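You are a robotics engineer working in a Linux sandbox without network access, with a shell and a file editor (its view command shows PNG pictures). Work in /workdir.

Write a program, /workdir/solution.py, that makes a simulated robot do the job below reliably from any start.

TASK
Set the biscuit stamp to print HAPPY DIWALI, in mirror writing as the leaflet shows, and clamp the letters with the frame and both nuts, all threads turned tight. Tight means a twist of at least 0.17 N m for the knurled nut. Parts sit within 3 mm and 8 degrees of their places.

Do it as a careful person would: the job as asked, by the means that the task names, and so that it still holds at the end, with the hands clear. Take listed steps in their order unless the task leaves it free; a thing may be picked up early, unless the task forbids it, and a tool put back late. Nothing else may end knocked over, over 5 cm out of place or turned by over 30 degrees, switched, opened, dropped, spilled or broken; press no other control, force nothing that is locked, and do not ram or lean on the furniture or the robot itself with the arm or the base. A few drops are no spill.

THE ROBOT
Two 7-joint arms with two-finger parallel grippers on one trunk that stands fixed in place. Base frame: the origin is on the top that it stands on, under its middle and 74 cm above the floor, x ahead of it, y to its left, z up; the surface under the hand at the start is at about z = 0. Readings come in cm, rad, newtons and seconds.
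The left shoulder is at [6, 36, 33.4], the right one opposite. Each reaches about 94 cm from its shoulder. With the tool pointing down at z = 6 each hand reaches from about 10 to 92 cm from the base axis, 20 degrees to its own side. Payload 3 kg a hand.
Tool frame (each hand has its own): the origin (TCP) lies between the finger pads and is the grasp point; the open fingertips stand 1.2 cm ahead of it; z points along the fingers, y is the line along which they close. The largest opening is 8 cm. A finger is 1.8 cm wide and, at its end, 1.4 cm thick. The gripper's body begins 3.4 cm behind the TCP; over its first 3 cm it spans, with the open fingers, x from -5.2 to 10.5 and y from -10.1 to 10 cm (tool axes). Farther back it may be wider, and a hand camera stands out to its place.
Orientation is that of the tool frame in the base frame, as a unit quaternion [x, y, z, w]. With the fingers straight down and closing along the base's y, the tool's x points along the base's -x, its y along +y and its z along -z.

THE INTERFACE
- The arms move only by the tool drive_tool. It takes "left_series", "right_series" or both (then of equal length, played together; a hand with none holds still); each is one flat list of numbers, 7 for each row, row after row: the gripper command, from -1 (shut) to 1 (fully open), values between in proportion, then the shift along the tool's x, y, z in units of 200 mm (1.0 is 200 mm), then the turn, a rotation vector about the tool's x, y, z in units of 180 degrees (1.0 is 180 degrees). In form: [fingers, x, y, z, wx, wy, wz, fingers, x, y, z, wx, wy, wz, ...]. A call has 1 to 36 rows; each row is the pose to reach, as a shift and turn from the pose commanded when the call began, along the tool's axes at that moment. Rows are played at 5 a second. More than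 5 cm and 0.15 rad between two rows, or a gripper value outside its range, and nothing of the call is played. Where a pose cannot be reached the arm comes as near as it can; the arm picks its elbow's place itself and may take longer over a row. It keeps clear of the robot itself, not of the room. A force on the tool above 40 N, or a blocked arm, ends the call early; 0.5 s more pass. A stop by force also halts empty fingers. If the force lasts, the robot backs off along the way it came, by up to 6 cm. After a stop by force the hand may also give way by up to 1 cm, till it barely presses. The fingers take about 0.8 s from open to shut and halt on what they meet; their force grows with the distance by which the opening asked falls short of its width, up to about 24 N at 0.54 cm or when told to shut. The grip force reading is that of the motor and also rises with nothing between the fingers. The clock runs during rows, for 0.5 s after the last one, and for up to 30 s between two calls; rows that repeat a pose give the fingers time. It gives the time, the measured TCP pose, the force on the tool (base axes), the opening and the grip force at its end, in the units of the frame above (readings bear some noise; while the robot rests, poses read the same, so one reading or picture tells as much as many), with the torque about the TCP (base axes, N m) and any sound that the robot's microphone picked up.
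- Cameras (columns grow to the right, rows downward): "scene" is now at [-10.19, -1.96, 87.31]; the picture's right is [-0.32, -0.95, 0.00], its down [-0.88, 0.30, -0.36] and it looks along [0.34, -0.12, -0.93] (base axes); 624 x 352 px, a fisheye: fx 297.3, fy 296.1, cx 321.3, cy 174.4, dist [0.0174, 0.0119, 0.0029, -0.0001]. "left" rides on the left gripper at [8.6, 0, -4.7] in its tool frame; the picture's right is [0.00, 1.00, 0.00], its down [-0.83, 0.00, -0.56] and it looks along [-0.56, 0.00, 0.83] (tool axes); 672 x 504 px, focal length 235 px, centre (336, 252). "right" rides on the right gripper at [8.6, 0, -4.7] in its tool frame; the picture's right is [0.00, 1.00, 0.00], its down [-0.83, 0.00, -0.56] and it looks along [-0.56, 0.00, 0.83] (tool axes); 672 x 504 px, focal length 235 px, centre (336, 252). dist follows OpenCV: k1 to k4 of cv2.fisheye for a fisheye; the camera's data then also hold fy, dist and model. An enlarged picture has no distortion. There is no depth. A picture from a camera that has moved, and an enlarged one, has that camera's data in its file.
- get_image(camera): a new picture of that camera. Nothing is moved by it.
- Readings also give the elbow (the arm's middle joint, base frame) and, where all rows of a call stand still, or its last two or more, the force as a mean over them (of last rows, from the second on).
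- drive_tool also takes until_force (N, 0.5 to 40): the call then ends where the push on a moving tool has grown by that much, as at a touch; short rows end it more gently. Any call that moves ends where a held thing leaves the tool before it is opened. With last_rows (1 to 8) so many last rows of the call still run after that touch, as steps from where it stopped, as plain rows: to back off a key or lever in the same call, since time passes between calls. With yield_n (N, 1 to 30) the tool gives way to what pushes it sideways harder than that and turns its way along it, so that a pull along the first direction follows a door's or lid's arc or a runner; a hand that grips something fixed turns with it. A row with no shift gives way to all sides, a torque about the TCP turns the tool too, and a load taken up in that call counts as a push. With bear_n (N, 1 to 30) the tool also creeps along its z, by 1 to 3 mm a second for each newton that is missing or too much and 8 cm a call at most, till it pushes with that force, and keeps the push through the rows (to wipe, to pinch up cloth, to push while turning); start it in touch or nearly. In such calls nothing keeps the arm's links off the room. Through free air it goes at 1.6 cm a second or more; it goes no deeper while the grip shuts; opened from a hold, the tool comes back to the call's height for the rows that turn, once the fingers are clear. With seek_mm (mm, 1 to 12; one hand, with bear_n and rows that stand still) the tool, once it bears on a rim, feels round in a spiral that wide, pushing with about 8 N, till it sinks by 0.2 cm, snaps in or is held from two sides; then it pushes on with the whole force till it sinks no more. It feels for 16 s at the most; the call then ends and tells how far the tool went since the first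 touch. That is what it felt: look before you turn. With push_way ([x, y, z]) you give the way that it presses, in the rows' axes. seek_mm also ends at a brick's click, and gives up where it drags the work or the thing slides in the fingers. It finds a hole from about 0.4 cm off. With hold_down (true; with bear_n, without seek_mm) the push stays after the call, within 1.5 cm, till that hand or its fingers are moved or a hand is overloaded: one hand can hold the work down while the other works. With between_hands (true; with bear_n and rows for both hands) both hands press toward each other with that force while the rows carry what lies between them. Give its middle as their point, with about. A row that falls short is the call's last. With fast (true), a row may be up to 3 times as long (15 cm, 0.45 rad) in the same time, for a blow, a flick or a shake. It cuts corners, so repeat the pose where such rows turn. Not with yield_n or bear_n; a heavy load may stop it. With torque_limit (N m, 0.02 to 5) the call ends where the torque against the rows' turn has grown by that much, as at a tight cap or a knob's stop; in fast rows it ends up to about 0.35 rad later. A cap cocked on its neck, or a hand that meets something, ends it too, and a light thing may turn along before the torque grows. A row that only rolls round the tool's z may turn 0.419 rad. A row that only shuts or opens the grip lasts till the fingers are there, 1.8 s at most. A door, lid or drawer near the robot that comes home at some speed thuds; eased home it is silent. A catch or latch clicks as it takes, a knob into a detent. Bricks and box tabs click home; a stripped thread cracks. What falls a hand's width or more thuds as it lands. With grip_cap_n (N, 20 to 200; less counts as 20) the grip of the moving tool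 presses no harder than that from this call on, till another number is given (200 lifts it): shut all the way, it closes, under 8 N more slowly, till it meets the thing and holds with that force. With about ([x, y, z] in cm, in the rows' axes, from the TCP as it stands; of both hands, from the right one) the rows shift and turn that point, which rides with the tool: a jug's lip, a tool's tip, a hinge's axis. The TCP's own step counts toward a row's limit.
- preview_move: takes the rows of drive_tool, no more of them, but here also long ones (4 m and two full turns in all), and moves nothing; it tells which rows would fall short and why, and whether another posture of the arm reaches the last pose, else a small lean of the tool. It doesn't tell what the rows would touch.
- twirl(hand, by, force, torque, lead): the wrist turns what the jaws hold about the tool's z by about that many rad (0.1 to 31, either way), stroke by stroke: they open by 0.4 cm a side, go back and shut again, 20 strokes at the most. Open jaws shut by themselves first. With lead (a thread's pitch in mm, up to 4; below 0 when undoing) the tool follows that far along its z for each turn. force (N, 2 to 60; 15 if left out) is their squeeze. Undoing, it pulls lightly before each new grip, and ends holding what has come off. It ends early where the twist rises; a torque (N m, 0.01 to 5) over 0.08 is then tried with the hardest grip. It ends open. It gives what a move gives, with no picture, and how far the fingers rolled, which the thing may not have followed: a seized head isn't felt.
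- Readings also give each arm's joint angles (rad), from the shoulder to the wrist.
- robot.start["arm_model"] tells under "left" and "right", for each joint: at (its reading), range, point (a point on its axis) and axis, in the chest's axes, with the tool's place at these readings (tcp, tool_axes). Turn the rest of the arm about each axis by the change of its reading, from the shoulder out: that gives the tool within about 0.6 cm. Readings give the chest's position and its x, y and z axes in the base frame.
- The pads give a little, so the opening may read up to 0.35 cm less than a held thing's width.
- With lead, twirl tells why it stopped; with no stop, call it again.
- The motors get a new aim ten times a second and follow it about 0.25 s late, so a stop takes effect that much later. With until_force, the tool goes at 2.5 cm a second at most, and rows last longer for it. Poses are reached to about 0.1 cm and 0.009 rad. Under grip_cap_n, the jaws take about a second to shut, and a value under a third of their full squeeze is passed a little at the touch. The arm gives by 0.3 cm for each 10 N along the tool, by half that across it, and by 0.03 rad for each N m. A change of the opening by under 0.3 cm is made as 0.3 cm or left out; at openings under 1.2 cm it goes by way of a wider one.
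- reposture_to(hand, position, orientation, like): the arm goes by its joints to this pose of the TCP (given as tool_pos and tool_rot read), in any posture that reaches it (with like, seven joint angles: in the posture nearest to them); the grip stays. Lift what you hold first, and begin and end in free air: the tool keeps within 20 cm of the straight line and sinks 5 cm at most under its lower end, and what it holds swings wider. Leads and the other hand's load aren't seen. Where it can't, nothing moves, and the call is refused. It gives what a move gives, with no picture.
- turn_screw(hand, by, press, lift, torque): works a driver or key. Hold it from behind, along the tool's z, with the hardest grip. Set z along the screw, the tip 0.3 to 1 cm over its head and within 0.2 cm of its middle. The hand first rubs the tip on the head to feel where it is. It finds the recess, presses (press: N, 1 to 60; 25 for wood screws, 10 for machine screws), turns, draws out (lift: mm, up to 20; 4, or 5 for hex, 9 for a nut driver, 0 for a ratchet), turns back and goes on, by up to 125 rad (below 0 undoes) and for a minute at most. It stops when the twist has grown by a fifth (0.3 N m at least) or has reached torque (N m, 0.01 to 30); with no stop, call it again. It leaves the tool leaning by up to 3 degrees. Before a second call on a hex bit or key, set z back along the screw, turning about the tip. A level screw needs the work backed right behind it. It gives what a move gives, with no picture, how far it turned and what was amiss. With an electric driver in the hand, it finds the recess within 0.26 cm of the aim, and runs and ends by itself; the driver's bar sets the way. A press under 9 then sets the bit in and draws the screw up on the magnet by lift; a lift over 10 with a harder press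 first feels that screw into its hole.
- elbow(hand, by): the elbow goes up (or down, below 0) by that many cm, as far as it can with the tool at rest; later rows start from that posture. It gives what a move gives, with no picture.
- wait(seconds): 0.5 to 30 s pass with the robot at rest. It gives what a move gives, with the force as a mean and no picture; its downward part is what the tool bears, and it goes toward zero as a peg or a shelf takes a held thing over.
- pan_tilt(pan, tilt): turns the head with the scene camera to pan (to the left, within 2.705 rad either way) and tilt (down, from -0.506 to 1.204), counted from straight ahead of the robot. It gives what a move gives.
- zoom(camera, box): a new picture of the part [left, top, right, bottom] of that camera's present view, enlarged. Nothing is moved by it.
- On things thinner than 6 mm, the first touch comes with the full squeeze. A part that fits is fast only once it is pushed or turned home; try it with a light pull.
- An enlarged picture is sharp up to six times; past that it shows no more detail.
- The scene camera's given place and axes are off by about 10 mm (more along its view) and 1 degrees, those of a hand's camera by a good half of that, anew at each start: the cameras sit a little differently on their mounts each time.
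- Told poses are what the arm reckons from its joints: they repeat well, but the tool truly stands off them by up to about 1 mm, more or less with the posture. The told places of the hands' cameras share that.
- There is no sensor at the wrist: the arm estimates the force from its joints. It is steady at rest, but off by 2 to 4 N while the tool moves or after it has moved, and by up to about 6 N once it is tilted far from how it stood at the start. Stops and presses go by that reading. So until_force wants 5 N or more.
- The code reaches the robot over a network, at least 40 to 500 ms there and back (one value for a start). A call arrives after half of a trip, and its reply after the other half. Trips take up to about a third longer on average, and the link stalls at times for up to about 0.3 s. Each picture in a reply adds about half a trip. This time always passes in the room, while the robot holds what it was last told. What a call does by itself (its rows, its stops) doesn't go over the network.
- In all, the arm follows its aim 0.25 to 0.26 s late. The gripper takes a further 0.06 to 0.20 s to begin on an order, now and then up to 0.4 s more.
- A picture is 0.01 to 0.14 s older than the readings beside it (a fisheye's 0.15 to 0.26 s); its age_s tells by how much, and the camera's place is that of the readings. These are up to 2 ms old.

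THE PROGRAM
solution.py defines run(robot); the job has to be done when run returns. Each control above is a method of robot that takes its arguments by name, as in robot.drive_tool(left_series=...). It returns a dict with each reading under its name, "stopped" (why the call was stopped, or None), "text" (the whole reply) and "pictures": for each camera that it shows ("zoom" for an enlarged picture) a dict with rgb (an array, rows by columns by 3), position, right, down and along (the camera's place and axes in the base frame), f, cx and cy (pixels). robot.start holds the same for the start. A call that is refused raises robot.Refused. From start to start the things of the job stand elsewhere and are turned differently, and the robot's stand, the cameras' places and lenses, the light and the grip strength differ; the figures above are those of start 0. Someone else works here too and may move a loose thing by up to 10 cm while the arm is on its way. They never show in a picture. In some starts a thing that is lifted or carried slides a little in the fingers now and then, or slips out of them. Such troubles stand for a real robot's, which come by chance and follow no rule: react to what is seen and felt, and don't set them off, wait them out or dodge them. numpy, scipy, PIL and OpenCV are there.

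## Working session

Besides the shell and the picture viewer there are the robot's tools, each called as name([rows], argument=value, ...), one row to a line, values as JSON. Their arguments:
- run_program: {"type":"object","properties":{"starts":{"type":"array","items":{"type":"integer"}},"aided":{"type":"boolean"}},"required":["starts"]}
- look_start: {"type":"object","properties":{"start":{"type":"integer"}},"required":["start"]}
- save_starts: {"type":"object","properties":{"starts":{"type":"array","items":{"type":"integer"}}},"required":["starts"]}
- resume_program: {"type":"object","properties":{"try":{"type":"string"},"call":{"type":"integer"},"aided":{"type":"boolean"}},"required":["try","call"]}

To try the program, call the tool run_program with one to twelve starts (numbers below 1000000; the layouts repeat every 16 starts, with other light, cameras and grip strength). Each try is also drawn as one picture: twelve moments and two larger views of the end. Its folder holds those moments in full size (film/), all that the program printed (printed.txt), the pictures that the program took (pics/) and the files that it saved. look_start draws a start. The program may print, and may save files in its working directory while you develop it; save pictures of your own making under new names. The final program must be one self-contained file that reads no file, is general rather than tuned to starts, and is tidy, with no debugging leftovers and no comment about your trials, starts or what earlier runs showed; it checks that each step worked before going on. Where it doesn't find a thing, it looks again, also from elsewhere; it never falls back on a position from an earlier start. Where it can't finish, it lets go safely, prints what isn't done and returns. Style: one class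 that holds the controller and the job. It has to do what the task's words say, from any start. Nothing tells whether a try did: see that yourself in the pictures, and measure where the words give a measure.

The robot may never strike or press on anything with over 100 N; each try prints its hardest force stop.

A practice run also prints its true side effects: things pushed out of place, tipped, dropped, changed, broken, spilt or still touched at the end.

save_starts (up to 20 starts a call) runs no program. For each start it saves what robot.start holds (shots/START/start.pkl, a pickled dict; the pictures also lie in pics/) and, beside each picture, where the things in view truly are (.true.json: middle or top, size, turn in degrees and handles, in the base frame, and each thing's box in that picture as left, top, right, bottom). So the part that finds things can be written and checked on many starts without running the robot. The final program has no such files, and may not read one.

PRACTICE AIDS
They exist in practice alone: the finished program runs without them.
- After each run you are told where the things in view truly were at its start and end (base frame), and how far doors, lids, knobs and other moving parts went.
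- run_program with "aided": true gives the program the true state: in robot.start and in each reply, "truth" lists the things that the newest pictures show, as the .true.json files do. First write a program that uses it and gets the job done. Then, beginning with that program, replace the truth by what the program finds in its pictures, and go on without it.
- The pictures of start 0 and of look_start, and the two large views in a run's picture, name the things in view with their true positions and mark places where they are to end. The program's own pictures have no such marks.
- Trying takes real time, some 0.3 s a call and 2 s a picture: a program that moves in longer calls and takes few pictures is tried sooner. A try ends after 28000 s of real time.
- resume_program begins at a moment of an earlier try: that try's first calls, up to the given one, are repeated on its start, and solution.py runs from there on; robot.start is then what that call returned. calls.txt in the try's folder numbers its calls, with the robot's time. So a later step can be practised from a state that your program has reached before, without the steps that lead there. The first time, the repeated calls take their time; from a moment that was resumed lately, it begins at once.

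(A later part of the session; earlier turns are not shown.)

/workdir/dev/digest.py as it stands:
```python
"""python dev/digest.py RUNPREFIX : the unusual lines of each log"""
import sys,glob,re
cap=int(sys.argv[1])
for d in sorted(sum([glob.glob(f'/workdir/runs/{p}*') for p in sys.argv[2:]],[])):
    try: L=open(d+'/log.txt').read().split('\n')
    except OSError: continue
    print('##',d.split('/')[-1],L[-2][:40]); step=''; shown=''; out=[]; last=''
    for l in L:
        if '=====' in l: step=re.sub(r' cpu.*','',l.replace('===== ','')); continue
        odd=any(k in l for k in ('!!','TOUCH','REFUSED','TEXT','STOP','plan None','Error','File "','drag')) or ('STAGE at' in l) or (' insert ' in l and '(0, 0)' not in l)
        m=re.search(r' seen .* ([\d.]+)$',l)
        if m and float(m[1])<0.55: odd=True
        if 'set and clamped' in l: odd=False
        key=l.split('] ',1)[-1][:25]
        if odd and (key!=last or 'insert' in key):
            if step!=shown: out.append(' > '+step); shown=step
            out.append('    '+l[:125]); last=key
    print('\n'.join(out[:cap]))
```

run_program(starts=[0,2,6,9,10,11,13,14], aided=true)

```text
start 0: the program ran to its end; ended at 1052 s after 588 calls; force stops 0; side effects: none; picture: runs/030_start0/film.png
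truly, at the start (base frame, cm): stamp block middle [38.3, -1.8, 1.9], turned -90.0 degrees; letter h tile middle [37.4, 29.3, 1.6], turned -90.0 degrees; letter a tile middle [49.2, 2.1, 1.2], turned -8.0 degrees; letter p tile middle [30.5, 22.1, 1.6], turned -21.0 degrees; letter y tile middle [36.0, -21.6, 1.6], turned -90.0 degrees; letter d tile middle [26.2, -4.2, 1.2], turned 49.0 degrees; letter i tile middle [47.0, 28.2, 1.6], turned 136.0 degrees; letter a tile middle [37.4, 24.1, 1.6], turned -90.0 degrees; letter l tile middle [25.0, -38.0, 1.2], turned -32.0 degrees; letter i tile middle [48.3, 7.8, 1.2], turned 30.0 degrees; teal frame middle [23.9, -27.5, 1.7], turned -1.0 degrees; knurled nut middle [44.1, -29.2, 0.9], turned -140.0 degrees; letter e tile middle [43.6, 29.3, 1.6], turned -90.0 degrees; stamp leaflet middle [62.1, -1.2, 13.3], turned -89.0 degrees; letter tray middle [37.4, 24.1, 0.7], turned -90.0 degrees; frame tray middle [38.8, -23.8, 0.8], turned -90.0 degrees
truly, at the end (base frame, cm): stamp block middle [38.1, -1.8, 1.9], turned -92.0 degrees; letter h tile middle [40.2, -5.4, 3.0], turned -92.0 degrees; letter a tile middle [36.0, -0.9, 3.0], turned -91.0 degrees; letter p tile middle [40.3, -1.9, 3.0], turned -92.0 degrees; letter p tile middle [40.4, -0.2, 3.0], turned -92.0 degrees; letter y tile middle [40.5, 1.6, 3.0], turned -92.0 degrees; letter d tile middle [35.8, -6.2, 3.0], turned -92.0 degrees; letter i tile middle [35.8, -4.4, 3.0], turned -92.0 degrees; letter w tile middle [35.9, -2.7, 3.0], turned -92.0 degrees; letter a tile middle [40.3, -3.7, 3.0], turned -92.0 degrees; letter l tile middle [36.1, 0.9, 3.0], turned -92.0 degrees; letter i tile middle [36.2, 2.6, 3.0], turned -92.0 degrees; teal frame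 middle [38.1, -1.8, 3.1], turned -92.0 degrees; knurled nut middle [38.4, 5.3, 3.3], turned 20.0 degrees; knurled nut middle [37.8, -9.0, 3.3], turned 179.0 degrees
While placing the frame: the frame didn't go into its place.
While placing the nut: the nut slipped out of the left hand.
The stamp is set and clamped.

start 2: the program ran to its end; ended at 959 s after 517 calls; force stops 0; side effects: none; picture: runs/030_start2/film.png
truly, at the start (base frame, cm): stamp block middle [38.8, 4.1, 1.9], turned -83.0 degrees; letter h tile middle [38.8, 32.9, 1.6], turned -90.0 degrees; letter a tile middle [47.3, 26.7, 1.6], turned -26.0 degrees; letter p tile middle [49.0, 14.8, 1.2], turned 173.0 degrees; letter p tile middle [9.6, 19.8, 1.2], turned -71.0 degrees; letter d tile middle [33.0, 43.0, 1.2], turned 168.0 degrees; letter i tile middle [28.0, 6.4, 1.2], turned -117.0 degrees; letter a tile middle [38.8, 27.7, 1.6], turned -90.0 degrees; letter l tile middle [40.1, -31.3, 1.2], turned -6.0 degrees; letter i tile middle [29.4, 14.7, 1.2], turned 93.0 degrees; teal frame middle [44.8, -18.8, 2.3], turned -90.0 degrees; knurled nut middle [28.7, 0.3, 0.5], turned 0.0 degrees; knurled nut middle [29.6, -10.3, 0.9], turned 57.0 degrees; stamp leaflet middle [63.3, 8.2, 13.3], turned -90.0 degrees; letter e tile middle [45.0, 32.9, 1.6], turned -90.0 degrees; letter tray middle [38.8, 27.7, 0.7], turned -90.0 degrees
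truly, at the end (base frame, cm): stamp block middle [39.1, 4.2, 1.9], turned -85.0 degrees; letter h tile middle [41.6, 0.8, 3.0], turned -86.0 degrees; letter a tile middle [36.9, 4.9, 3.0], turned -85.0 degrees; letter p tile middle [41.3, 4.4, 3.0], turned -85.0 degrees; letter p tile middle [41.1, 6.1, 3.0], turned -86.0 degrees; letter y tile middle [41.0, 7.9, 3.0], turned -86.0 degrees; letter d tile middle [37.3, -0.4, 3.0], turned -86.0 degrees; letter i tile middle [37.1, 1.4, 3.0], turned -86.0 degrees; letter w tile middle [37.0, 3.1, 3.0], turned -86.0 degrees; letter a tile middle [41.4, 2.6, 3.0], turned -85.0 degrees; letter l tile middle [36.7, 6.6, 3.0], turned -85.0 degrees; letter i tile middle [36.6, 8.4, 3.0], turned 96.0 degrees; teal frame middle [39.0, 4.2, 3.1], turned -86.0 degrees; knurled nut middle [39.7, -3.0, 3.3], turned -90.0 degrees; knurled nut middle [38.5, 11.4, 3.3], turned 122.0 degrees
The stamp is set and clamped.

start 6: the program ran to its end; ended at 1124 s after 532 calls; force stops 0; side effects: none; picture: runs/030_start6/film.png
truly, at the start (base frame, cm): stamp block middle [36.8, 5.2, 1.9], turned -90.0 degrees; letter h tile middle [40.0, 34.1, 1.6], turned -89.0 degrees; letter p tile middle [45.6, 12.2, 1.2], turned 60.0 degrees; letter y tile middle [36.0, -16.6, 1.6], turned -90.0 degrees; letter d tile middle [36.2, 35.6, 1.6], turned 169.0 degrees; letter a tile middle [40.1, 28.9, 1.6], turned -89.0 degrees; teal frame middle [32.6, -33.5, 1.7], turned -70.0 degrees; knurled nut middle [47.8, -13.7, 0.9], turned -145.0 degrees; stamp leaflet middle [63.3, 4.2, 13.3], turned -91.0 degrees; letter e tile middle [46.2, 34.2, 1.6], turned -89.0 degrees; letter tray middle [40.1, 28.9, 0.7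], turned -89.0 degrees; frame tray middle [38.8, -18.8, 0.8], turned -90.0 degrees; letter t tile middle [36.0, -21.0, 1.6], turned -90.0 degrees; napkin middle [31.5, 54.3, 2.0], its own corners [[32.4, 55.7, 0.1], [21.8, 48.7, 0.3], [21.5, 58.3, 0.8], [31.9, 51.8, 5.4]], 19% lying open
truly, at the end (base frame, cm): stamp block middle [37.0, 5.3, 1.9], turned -91.0 degrees; letter h tile middle [39.1, 1.7, 3.0], turned 89.0 degrees; letter a tile middle [34.8, 6.1, 3.0], turned -91.0 degrees; letter p tile middle [39.2, 6.9, 3.0], turned -91.0 degrees; letter p tile middle [39.2, 5.2, 3.0], turned -91.0 degrees; letter y tile middle [39.3, 8.7, 3.0], turned -91.0 degrees; letter d tile middle [34.7, 0.9, 3.0], turned -91.0 degrees; letter i tile middle [34.7, 2.6, 3.0], turned -91.0 degrees; letter w tile middle [34.8, 4.4, 3.0], turned -91.0 degrees; letter a tile middle [39.1, 3.4, 3.0], turned -91.0 degrees; letter l tile middle [34.9, 7.9, 3.0], turned -91.0 degrees; letter i tile middle [34.9, 9.7, 3.0], turned 89.0 degrees; teal frame middle [36.9, 5.2, 3.1], turned -91.0 degrees; knurled nut middle [36.8, -1.9, 3.3], turned 67.0 degrees; knurled nut middle [37.1, 12.4, 3.3], turned -150.0 degrees
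While tightening a nut: the nut doesn't show on its stud.
While tightening a nut: the nut doesn't show on its stud.
The stamp is set and clamped.

start 9: the program ran to its end; ended at 1169 s after 524 calls; force stops 0; side effects: none; picture: runs/030_start9/film.png
truly, at the start (base frame, cm): stamp block middle [31.8, 0.2, 1.9], turned -90.0 degrees; letter h tile middle [33.8, 27.9, 1.6], turned -90.0 degrees; letter p tile middle [38.2, 36.9, 1.2], turned -161.0 degrees; letter y tile middle [31.0, -21.6, 1.6], turned -90.0 degrees; letter i tile middle [40.7, -8.6, 1.2], turned -47.0 degrees; letter w tile middle [17.6, -34.3, 1.2], turned 146.0 degrees; letter a tile middle [33.8, 22.7, 1.6], turned -90.0 degrees; letter l tile middle [41.2, 7.8, 1.2], turned -121.0 degrees; letter i tile middle [50.5, 27.3, 1.2], turned -105.0 degrees; teal frame middle [17.3, -20.8, 1.5], turned 110.0 degrees; knurled nut middle [21.3, -12.2, 0.5], turned -117.0 degrees; knurled nut middle [16.4, -39.0, 0.5], turned -166.0 degrees; stamp leaflet middle [56.3, 0.1, 13.3], turned -89.0 degrees; frame tray middle [33.8, -23.8, 0.8], turned -90.0 degrees; letter e tile middle [40.0, 27.9, 1.6], turned -90.0 degrees; letter t tile middle [31.0, -26.0, 1.6], turned -90.0 degrees
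truly, at the end (base frame, cm): stamp block middle [32.0, 0.1, 1.9], turned -93.0 degrees; letter h tile middle [34.0, -3.5, 3.0], turned -94.0 degrees; letter a tile middle [29.9, 1.1, 3.0], turned -93.0 degrees; letter p tile middle [34.2, 0.0, 3.0], turned -93.0 degrees; letter p tile middle [34.3, 1.7, 3.0], turned -93.0 degrees; letter y tile middle [34.4, 3.5, 3.0], turned -93.0 degrees; letter d tile middle [29.6, -4.2, 3.0], turned -93.0 degrees; letter i tile middle [30.0, 4.6, 3.0], turned -92.0 degrees; letter w tile middle [29.8, -0.7, 3.0], turned -93.0 degrees; letter a tile middle [34.1, -1.8, 3.0], turned -93.0 degrees; letter l tile middle [30.0, 2.8, 3.0], turned -92.0 degrees; letter i tile middle [29.7, -2.4, 3.0], turned -93.0 degrees; teal frame middle [32.0, 0.0, 3.1], turned 87.0 degrees; knurled nut middle [31.6, -7.1, 3.3], turned -151.0 degrees; knurled nut middle [32.4, 7.3, 3.3], turned -74.0 degrees
The stamp is set and clamped.

start 10: the program ran to its end; ended at 1012 s after 493 calls; force stops 0; side effects: none; picture: runs/030_start10/film.png
truly, at the start (base frame, cm): stamp block middle [36.8, 5.2, 1.9], turned -90.0 degrees; letter h tile middle [38.9, 33.9, 1.6], turned -89.0 degrees; letter a tile middle [33.6, 32.6, 1.6], turned 124.0 degrees; letter p tile middle [46.3, 11.3, 1.2], turned -135.0 degrees; letter p tile middle [15.3, 10.5, 1.2], turned -53.0 degrees; letter y tile middle [36.0, -16.6, 1.6], turned -90.0 degrees; letter d tile middle [22.1, 15.1, 1.2], turned 99.0 degrees; letter i tile middle [25.6, 43.8, 1.2], turned -84.0 degrees; letter w tile middle [14.8, 1.4, 1.2], turned 159.0 degrees; letter a tile middle [39.0, 28.7, 1.6], turned -89.0 degrees; letter l tile middle [26.8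, 10.6, 1.2], turned 47.0 degrees; letter i tile middle [12.3, 25.1, 1.2], turned -30.0 degrees; teal frame middle [33.6, -29.1, 2.1], turned -6.0 degrees; knurled nut middle [42.7, -18.8, 0.9], turned 172.0 degrees; knurled nut middle [46.6, 2.1, 0.5], turned -56.0 degrees; stamp leaflet middle [62.7, 4.5, 13.3], turned -89.0 degrees
truly, at the end (base frame, cm): stamp block middle [36.9, 5.1, 1.9], turned -93.0 degrees; letter h tile middle [38.9, 1.4, 3.0], turned -93.0 degrees; letter a tile middle [34.8, 6.1, 3.0], turned -93.0 degrees; letter p tile middle [39.2, 6.7, 3.0], turned -93.0 degrees; letter p tile middle [39.1, 5.0, 3.0], turned -93.0 degrees; letter y tile middle [39.3, 8.5, 3.0], turned -93.0 degrees; letter d tile middle [34.4, 0.9, 3.0], turned -93.0 degrees; letter i tile middle [35.0, 9.6, 3.0], turned 87.0 degrees; letter w tile middle [34.7, 4.3, 3.0], turned -93.0 degrees; letter a tile middle [39.0, 3.2, 3.0], turned -93.0 degrees; letter l tile middle [34.9, 7.8, 3.0], turned -93.0 degrees; letter i tile middle [34.6, 2.6, 3.0], turned -93.0 degrees; teal frame middle [36.9, 5.1, 3.1], turned 86.0 degrees; knurled nut middle [36.5, -2.1, 3.3], turned -175.0 degrees; knurled nut middle [37.3, 12.3, 3.3], turned -147.0 degrees
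The stamp is set and clamped.

start 11: the program ran to its end; ended at 1161 s after 572 calls; force stops 0; side effects: none; picture: runs/030_start11/film.png
truly, at the start (base frame, cm): stamp block middle [36.8, -4.8, 1.9], turned -90.0 degrees; letter a tile middle [46.9, 27.1, 1.6], turned -5.0 degrees; letter p tile middle [23.0, 8.0, 1.2], turned -157.0 degrees; letter p tile middle [40.5, 21.8, 1.6], turned -124.0 degrees; letter y tile middle [36.0, -26.6, 1.6], turned -90.0 degrees; letter d tile middle [29.5, -13.4, 1.2], turned -13.0 degrees; letter w tile middle [48.4, -10.9, 1.2], turned -112.0 degrees; letter a tile middle [38.8, 17.7, 1.6], turned 0.0 degrees; letter l tile middle [23.6, -41.1, 1.2], turned 171.0 degrees; teal frame middle [48.5, -39.0, 2.1], turned -179.0 degrees; knurled nut middle [26.8, -4.4, 0.5], turned 17.0 degrees; knurled nut middle [36.9, -38.0, 0.9], turned 117.0 degrees; letter t tile middle [36.0, -31.0, 1.6], turned -90.0 degrees; frame tray middle [38.8, -28.8, 0.8], turned -90.0 degrees; stamp leaflet middle [62.5, -5.9, 13.3], turned -92.0 degrees; letter tray middle [38.8, 17.7, 0.7], turned 0.0 degrees
truly, at the end (base frame, cm): stamp block middle [36.7, -3.4, 1.9], turned -87.0 degrees; letter h tile middle [39.1, -6.8, 3.0], turned -87.0 degrees; letter a tile middle [34.4, -2.7, 3.0], turned -86.0 degrees; letter p tile middle [38.8, -1.5, 3.0], turned -87.0 degrees; letter p tile middle [38.9, -3.3, 3.0], turned -86.0 degrees; letter y tile middle [38.7, 0.2, 3.0], turned -86.0 degrees; letter d tile middle [34.7, -7.9, 3.0], turned -87.0 degrees; letter i tile middle [34.2, 0.8, 3.0], turned 93.0 degrees; letter w tile middle [34.5, -4.5, 3.0], turned -86.0 degrees; letter a tile middle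 [39.0, -5.1, 3.0], turned -86.0 degrees; letter l tile middle [34.4, -0.9, 3.0], turned -87.0 degrees; letter i tile middle [34.7, -6.2, 3.0], turned 93.0 degrees; teal frame middle [36.6, -3.5, 3.1], turned -86.0 degrees; knurled nut middle [37.1, -10.6, 3.3], turned -76.0 degrees; knurled nut middle [36.3, 3.8, 3.3], turned 93.0 degrees
While placing the I tile: the I tile slipped out of the right hand.
While tightening a nut: the turning hand was stopped: the grip shut on nothing.
The stamp is set and clamped.

start 13: the program ran to its end; ended at 1179 s after 636 calls; force stops 0; side effects: none; picture: runs/030_start13/film.png
truly, at the start (base frame, cm): stamp block middle [31.8, 0.2, 1.9], turned -90.0 degrees; letter h tile middle [34.6, 29.3, 1.6], turned -90.0 degrees; letter p tile middle [13.1, 13.1, 1.2], turned 11.0 degrees; letter d tile middle [43.9, 19.0, 1.6], turned -98.0 degrees; letter i tile middle [16.9, 10.4, 1.2], turned -143.0 degrees; letter w tile middle [20.1, -23.9, 0.8], turned -2.0 degrees; letter a tile middle [34.6, 24.1, 1.6], turned -90.0 degrees; letter l tile middle [16.8, -29.8, 1.2], turned -70.0 degrees; letter i tile middle [42.1, 9.5, 1.2], turned 80.0 degrees; teal frame middle [39.8, -23.8, 2.3], turned -90.0 degrees; knurled nut middle [24.7, -14.7, 0.9], turned 159.0 degrees; letter e tile middle [40.8, 29.3, 1.6], turned -90.0 degrees; letter tray middle [34.6, 24.1, 0.7], turned -90.0 degrees; stamp leaflet middle [57.4, 1.9, 13.3], turned -90.0 degrees; napkin middle [26.5, 49.3, 2.0], its own corners [[27.4, 50.7, 0.1], [16.8, 43.7, 0.3], [16.5, 53.3, 0.8], [26.9, 46.8, 5.4]], 19% lying open; frame tray middle [33.8, -23.8, 0.8], turned -90.0 degrees
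truly, at the end (base frame, cm): stamp block middle [31.9, 0.5, 1.9], turned -93.0 degrees; letter h tile middle [34.0, -3.1, 3.0], turned -93.0 degrees; letter a tile middle [29.8, 1.5, 3.0], turned -93.0 degrees; letter p tile middle [34.1, 0.4, 3.0], turned -93.0 degrees; letter p tile middle [34.2, 2.1, 3.0], turned -93.0 degrees; letter y tile middle [34.3, 3.9, 3.0], turned -93.0 degrees; letter d tile middle [29.5, -3.8, 3.0], turned -93.0 degrees; letter i tile middle [29.6, -2.0, 3.0], turned -93.0 degrees; letter w tile middle [29.7, -0.3, 3.0], turned -93.0 degrees; letter a tile middle [34.1, -1.4, 3.0], turned -93.0 degrees; letter l tile middle [29.9, 3.2, 3.0], turned -93.0 degrees; letter i tile middle [29.9, 5.0, 3.0], turned -93.0 degrees; teal frame middle [31.9, 0.5, 3.1], turned -93.0 degrees; knurled nut middle [32.3, 7.7, 3.3], turned -163.0 degrees; knurled nut middle [31.5, -6.7, 3.3], turned 177.0 degrees
While placing the W tile: the left hand was stopped: stopped in row 6 (left hand): the arm was blocked (arm near the robot's body); the commanded pose is now the measured one.
While placing the nut: the right hand was stopped: stopped in row 1 (right hand): the arm was blocked (arm near the robot's body); the commanded pose is now the measured one.
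The stamp is set and clamped.

start 14: the program ran to its end; ended at 1555 s after 635 calls; force stops 0; side effects: none; picture: runs/030_start14/film.png
truly, at the start (base frame, cm): stamp block middle [31.8, -4.8, 1.9], turned -90.0 degrees; letter h tile middle [34.1, 23.0, 1.6], turned -90.0 degrees; letter a tile middle [27.0, 30.5, 1.2], turned -106.0 degrees; letter p tile middle [44.0, -2.0, 1.2], turned 141.0 degrees; letter p tile middle [21.6, -1.8, 1.2], turned 56.0 degrees; letter y tile middle [31.0, -26.6, 1.6], turned -90.0 degrees; letter d tile middle [14.9, 4.9, 1.2], turned 69.0 degrees; letter i tile middle [13.1, 8.7, 1.2], turned -100.0 degrees; letter w tile middle [15.0, -18.9, 1.2], turned -65.0 degrees; letter a tile middle [34.1, 17.8, 1.6], turned -90.0 degrees; letter l tile middle [25.0, -28.5, 1.6], turned 160.0 degrees; letter i tile middle [15.6, 29.4, 1.2], turned 172.0 degrees; teal frame middle [41.2, -40.1, 2.0], turned 178.0 degrees; knurled nut middle [38.7, -36.7, 0.9], turned -171.0 degrees; knurled nut middle [22.8, -13.3, 0.5], turned 110.0 degrees; stamp leaflet middle [57.2, -6.3, 13.3], turned -91.0 degrees
truly, at the end (base frame, cm): stamp block middle [32.0, -3.9, 1.9], turned -96.0 degrees; letter h tile middle [33.7, -7.7, 3.0], turned -96.0 degrees; letter a tile middle [29.9, -2.9, 3.0], turned -96.0 degrees; letter p tile middle [34.3, -2.5, 3.0], turned -96.0 degrees; letter p tile middle [34.1, -4.2, 3.0], turned -96.0 degrees; letter y tile middle [34.5, -0.7, 3.0], turned -96.0 degrees; letter d tile middle [29.3, -8.1, 3.0], turned -96.0 degrees; letter i tile middle [29.5, -6.4, 3.0], turned 84.0 degrees; letter w tile middle [29.7, -4.7, 3.0], turned -96.0 degrees; letter a tile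 middle [33.9, -6.0, 3.0], turned -96.0 degrees; letter l tile middle [30.1, -1.1, 3.0], turned -96.0 degrees; letter i tile middle [30.2, 0.6, 3.0], turned -96.0 degrees; teal frame middle [31.9, -3.9, 3.1], turned -96.0 degrees; knurled nut middle [32.7, 3.2, 3.3], turned 148.0 degrees; knurled nut middle [31.2, -11.1, 3.3], turned 86.0 degrees
While tightening a nut: the nut doesn't come tight.
While tightening a nut: the nut doesn't come tight.
The stamp is set and clamped.
```

```bash
cd /workdir; python dev/digest.py 16 030 | cut -c1-140
```

```text
## 030_start0 [588 1052s] END cpu29 pics132
 > [298 408s] placing the frame
    [309 424s] REFUSED reposture_to it found no way there; nothing moved
    [324 445s] insert (0.09, 0) h1.51 [-0.01 -0.06  1.51] [-1.4  2.3  0.4] True
    [329 451s] insert (-0.09, 0) h1.51 [0.04 0.04 1.51] [-2.9  1.1  0.7] True
    [337 461s] insert (0, 0.08) h0.78 [ 0.03 -0.04  0.78] [-1.7  1.9 -0.9] True
    [342 468s] insert (0, -0.08) h0.76 [0.14 0.01 0.76] [ 0.   0.  -0.5] True
    [347 476s] insert (0.18, 0) h0.79 [ 0.05 -0.04  0.79] [-1.   0.5 -0.7] True
    [352 483s] insert (-0.18, 0) h0.78 [0.04 0.01 0.78] [-1.8  0.3  1. ] True
    [361 493s] insert (0.1, 0.1) h1.29 [ 0.02 -0.    1.29] [-1.9  1.  -0.8] True
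    [366 499s] insert (-0.1, 0.1) h1.25 [-0.04  0.01  1.25] [-1.4  1.   0. ] True
    [371 506s] insert (-0.1, -0.1) h1.20 [-0.02 -0.    1.2 ] [-2.1  1.2  1.6] True
    [376 512s] insert (0.1, -0.1) h1.19 [ 0.03 -0.    1.19] [-2.7  1.2  0.4] True
    [381 519s] insert (0.28, 0) h1.17 [ 0.09 -0.08  1.17] [-2.1  0.7 -1.7] True
    [386 525s] insert (-0.28, 0) h1.11 [0.02 0.02 1.11] [-1.6  0.8  0.9] True
    [387 526s] !! While placing the frame: the frame didn't go into its place.
 > [426 582s] placing the nut
## 030_start10 [493 1012s] END cpu29 pics99
 > [172 234s] placing the I tile
    [176 244s] plan left I[12.37 25.15  1.22]150 q0.91 cost2.2 pitch55 yaw150 open2.9 STAGE at hand
    [211 302s] insert (0.09, 0) h0.06 [ 0.01 -0.03  0.06] [-0.9 -1.2  0.3] True
 > [259 375s] placing the L tile
    [282 410s] insert (0.09, 0) h0.47 [-0.06 -0.02  0.47] [-0.6 -1.2 -0.1] True
    [286 415s] insert (-0.09, 0) h-0.09 [-0.    0.04 -0.09] [ 0.3 -0.4  0.2] True
 > [290 419s] placing the I tile
    [293 427s] plan right I[25.59 43.8   1.2 ]-84 q0.84 cost2.8 pitch-20 yaw-54 open3.4 STAGE at hand
## 030_start11 [572 1161s] END cpu29 pics136
 > [197 272s] placing the W tile
    [200 277s] plan right W[ 48.53 -10.81   1.22]-112 q0.93 cost-0.3 pitch0 yaw158 open2.5 STAGE at hand
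 > [283 391s] placing the I tile
    [291 403s] TEXT right joints allow a turn about the tool's z of: [1.571, -0.349] stopped in row 7 (right hand): the held thin
    [291 403s] !! While placing the I tile: the I tile slipped out of the right hand.
 > [306 417s] placing the I tile
    [309 421s] plan right tile[19.   24.11  0.75]12 tilt90 q0.72 cost7.9 pitch0 yaw-60 open4.2 STAGE at hand
    [325 445s] plan right tile[24.15  1.82  0.93]35 tilt92 q0.86 cost0.0 pitch38 yaw-29 open3.7 STAGE at hand
 > [472 780s] tightening a nut
    [508 971s] !! While tightening a nut: the turning hand was stopped: the grip shut on nothing.
## 030_start13 [636 1179s] END cpu43 pics139
 > [155 208s] placing the D tile
    [158 212s] plan left D[44.   19.2   1.61]-97 q0.82 cost-1.0 pitch-0 yaw173 open2.5 STAGE at hand
 > [212 292s] placing the W tile
    [217 302s] plan left tile[ 20.14 -23.85   0.74]-87 tilt90 q0.85 cost8.8 pitch-10 yaw14 open3.9 STAGE at hand
    [230 325s] plan left tile[18.18  4.31  0.74]114 tilt90 q0.72 cost8.1 pitch0 yaw-67 open3.6 STAGE at hand
    [258 364s] REFUSED reposture_to it found no way there; nothing moved
    [267 372s] TEXT left joints allow a turn about the tool's z of: [3.316, -2.269] stops so far: 1 stopped in row 6 (left hand):
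    [267 372s] !! While placing the W tile: the left hand was stopped: stopped in row 6 (left hand): the arm was blocked (arm nea
 > [282 386s] placing the W tile
    [290 401s] plan left tile[19.49 12.1   0.76]112 tilt90 q0.75 cost4.5 pitch38 yaw0 open3.4 STAGE at hand
 > [346 495s] placing the L tile
    [349 500s] plan left L[ 16.91 -29.72   1.21]-70 q0.76 cost1.8 pitch-34 yaw20 open2.5 STAGE at hand
 > [384 553s] placing the I tile
    [387 557s] plan left I[42.21  9.66  1.23]80 q0.97 cost-1.0 pitch-0 yaw170 open2.5 STAGE at hand
 > [468 682s] placing the nut
    [470 690s] REFUSED reposture_to it found no way there; nothing moved
## 030_start14 [635 1555s] END cpu35 pics132
 > [113 150s] placing the P tile
    [116 155s] plan right P[44.02 -2.05  1.21]141 q0.90 cost0.0 pitch-0 yaw171 open3.4 STAGE at hand
 > [279 405s] placing the I tile
    [282 412s] plan left I[15.66 29.44  1.22]-8 q0.91 cost4.8 pitch55 yaw142 open3.4 STAGE at hand
 > [443 788s] tightening a nut
    [508 1133s] !! While tightening a nut: the nut doesn't come tight.
## 030_start2 [517 959s] END cpu28 pics103
 > [113 135s] placing the P tile
    [135 164s] insert (0.09, 0) h0.58 [-0.1   0.06  0.58] [-0.9 -0.5  1. ] True
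    [139 169s] insert (-0.09, 0) h0.11 [0.   0.02 0.11] [-0.7 -1.   1.7] True
 > [164 202s] placing the D tile
    [168 209s] plan left D[33.15 43.17  1.23]170 q0.98 cost1.3 pitch-0 yaw-100 open2.5 STAGE at hand
 > [223 291s] placing the W tile
    [228 299s] plan left W[ 25.51 -26.85   1.22]-73 q0.91 cost1.0 pitch10 yaw17 open2.5 STAGE at hand
 > [282 377s] placing the L tile
    [285 382s] plan left L[ 40.26 -31.11   1.22]-6 q0.94 cost0.1 pitch-0 yaw84 open2.5 STAGE at hand
 > [388 530s] placing the nut
    [388 530s] plan None
## 030_start6 [532 1124s] END cpu31 pics121
 > [324 452s] placing the nut
    [324 452s] plan None
 > [408 701s] tightening a nut
    [418 717s] seen nut [ 0.01 -0.01  0.08] 0.46
    [418 717s] !! While tightening a nut: the nut doesn't show on its stud.
 > [437 737s] tightening a nut
    [446 751s] seen nut [ 0.01 -0.    0.07] 0.49
    [446 751s] !! While tightening a nut: the nut doesn't show on its stud.
 > [459 761s] tightening a nut
    [468 778s] seen nut [ 0.01 -0.    0.09] 0.53
    [491 920s] seen nut [ 0.    0.   -0.61] 0.54
## 030_start9 [524 1169s] END cpu28 pics101
 > [199 290s] placing the W tile
    [202 298s] plan left W[ 17.62 -34.39   1.22]145 q0.62 cost4.7 pitch-34 yaw15 open3.4 STAGE at hand
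 > [259 394s] placing the L tile
    [262 400s] plan right L[41.08  7.78  1.23]-122 q0.80 cost-0.2 pitch-10 yaw148 open2.5 STAGE at hand
 > [363 552s] placing the nut
    [367 562s] plan right nut[ 16.28 -38.94   0.52]-1 q0.78 cost3.0 pitch57 yaw159 open3.5 STAGE at hand
```

```bash
cd /workdir; sed -n '/tightening a nut cpu/,$p' runs/030_start14/log.txt | grep -v "survey\|block" | cut -c1-150 | awk 'NR<=75'
```

```text
[395 583s] ===== tightening a nut cpu28 pics96
[399 592s] seen nut [-0.   -0.03  0.03] 0.71
[405 602s] seen nut [-0.02  0.01  0.02] 0.77
[410 608s] seen nut [-0.  0. -0.] 0.75
[426 720s] seen nut [-0.01 -0.01 -0.58] 0.74
[428 728s] twirl 0 [ 0.7 -0.1  0.7] None
[430 744s] twirl 0 [ 0.1 -0.1  0.5] the twist at the wrist rose to the torque asked for
[432 760s] twirl 1 [ 0.8 -1.3  0.6] None
[434 776s] twirl 1 [ 0.  -1.4  0.4] the twist at the wrist rose to the torque asked for
[439 781s] seen nut [-0.01 -0.01 -0.59] 0.75
[443 788s] ===== tightening a nut cpu29 pics101
[449 798s] seen nut [-0.   -0.01 -0.59] 0.59
[455 807s] seen nut [ 0.01 -0.01  0.01] 0.66
[460 814s] seen nut [-0.01 -0.    0.03] 0.84
[476 930s] seen nut [ 0.   -0.   -0.57] 0.68
[478 946s] twirl 0 [ 0.  -0.1  0.2] None
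[480 956s] twirl 0 [ 0.2 -0.2  0.2] None
[482 965s] twirl 0 [ 0.5 -0.6  0.1] None
[484 982s] twirl 0 [ 0.2 -0.3  0.2] None
[486 991s] twirl 0 [ 0.9 -0.5  0.1] None
[488 1000s] twirl 0 [ 1.1 -0.4  0.2] None
[490 1009s] twirl 0 [ 1.1 -0.4  0.2] None
[492 1026s] twirl 0 [ 1.1 -0.4  0.1] None
[494 1044s] twirl 0 [ 0.1 -0.4  0.1] None
[496 1053s] twirl 0 [ 0.9 -0.3  0. ] None
[498 1062s] twirl 0 [ 0.9 -0.4  0.1] None
[500 1071s] twirl 0 [ 1.  -0.4  0. ] None
[502 1088s] twirl 0 [ 0.3 -0.3  0.2] None
[504 1106s] twirl 0 [ 0.4 -0.5  0.2] None
[506 1124s] twirl 0 [ 0.5 -0.5  0.1] None
[508 1133s] twirl 0 [ 1.3 -0.1  0.1] None
[508 1133s] !! While tightening a nut: the nut doesn't come tight.
[508 1133s] ===== sorting things out cpu30 pics105
[527 1154s] seen H tile [ 0.04  0.01 -0.09] 0.98
[527 1154s] seen A tile [ 0.04  0.04 -0.15] 1.0
[527 1154s] seen P tile [ 0.02  0.03 -0.02] 0.99
[527 1154s] seen P tile [ 0.02  0.05 -0.01] 0.99
[527 1154s] seen Y tile [ 0.    0.02 -0.07] 0.99
[527 1154s] seen D tile [-0.02 -0.02 -0.07] 0.99
[527 1154s] seen I tile [ 0.02 -0.   -0.15] 1.0
[527 1154s] seen W tile [0.01 0.01 0.04] 0.96
[527 1154s] seen A tile [ 0.    0.02 -0.02] 0.96
[527 1154s] seen L tile [-0.    0.03  0.01] 0.99
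[527 1154s] seen I tile [ 0.    0.03 -0.08] 0.95
[527 1154s] seen frame [-0.02 -0.04  0.  ] 0.72
[527 1154s] seen nut [-0.02 -0.02 -0.48] 0.66
[527 1154s] seen nut [-0.   -0.   -0.59] 0.68
[527 1154s] ===== tightening a nut cpu32 pics115
[531 1162s] seen nut [-0.   0.  -0.6] 0.62
[537 1172s] seen nut [-0.   -0.01 -0.6 ] 0.86
[542 1178s] seen nut [ 0.01 -0.   -0.56] 0.65
[544 1195s] twirl 0 [ 0.8 -1.2  0.6] None
[546 1203s] twirl 0 [-0.1 -1.3  0.8] None
[548 1212s] twirl 0 [ 0.  -1.3  0.8] None
[550 1230s] twirl 0 [-0.3 -1.4  0.7] None
[552 1247s] twirl 0 [-0.3 -1.3  0.8] None
[554 1256s] twirl 0 [ 0.7 -1.6  0.9] None
[556 1274s] twirl 0 [-0.1 -1.4  0.7] None
[558 1284s] twirl 0 [ 0.7 -1.3  0.6] None
[560 1301s] twirl 0 [ 0.2 -1.3  0.7] None
[562 1320s] twirl 0 [-0.1 -1.4  0.8] None
[564 1329s] twirl 0 [ 0.9 -1.3  0.8] None
[566 1338s] twirl 0 [ 0.7 -1.2  0.7] None
[568 1347s] twirl 0 [ 0.7 -1.2  0.8] None
[570 1355s] twirl 0 [ 0.6 -1.4  0.8] None
[572 1364s] twirl 0 [ 0.7 -1.3  0.8] None
[574 1381s] twirl 0 [-0.2 -1.4  0.8] None
[574 1381s] !! While tightening a nut: the nut doesn't come tight.
[574 1381s] ===== sorting things out cpu33 pics118
[589 1392s] ===== tightening a nut cpu35 pics127
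[592 1401s] seen nut [-0.  -0.  -0.6] 0.58
[598 1410s] seen nut [ 0.01 -0.01 -0.59] 0.76
[603 1417s] seen nut [ 0.   -0.01 -0.58] 0.65
[605 1433s] twirl 0 [ 0.2 -1.5  0.9] the twist at the wrist rose to the torque asked for
[607 1450s] twirl 1 [-0.3 -1.1  0.9] None
```

```bash
cd /workdir; ls; ls dev dev/src; wc -l dev/src/*.py; ls runs 2>/dev/null | tail -20
```

```text
data
dev
pics
runs
shots
solution.py
start0
dev:
base.py
build.py
cal0.py
digest.py
dims.py
ed.py
exp1.py
exp2.py
exp3.py
exp4.py
exp5.py
exp6.py
exp7.py
fake.py
hook.py
kin.py
lib.py
mont.py
ortho.py
resume.py
src
vis.py

dev/src:
a_geometry.py
b_robot.py
c_parts.py
d_vision.py
e_motion.py
f_perceive.py
g_job.py
  151 dev/src/a_geometry.py
  144 dev/src/b_robot.py
  193 dev/src/c_parts.py
  280 dev/src/d_vision.py
  287 dev/src/e_motion.py
  320 dev/src/f_perceive.py
  438 dev/src/g_job.py
 1813 total
025_start0
025_start11
025_start12
025_start13
025_start14
025_start2
025_start6
025_start9
026_start13
027_start13
028_start13
029_start13
030_start0
030_start10
030_start11
030_start13
030_start14
030_start2
030_start6
030_start9
```

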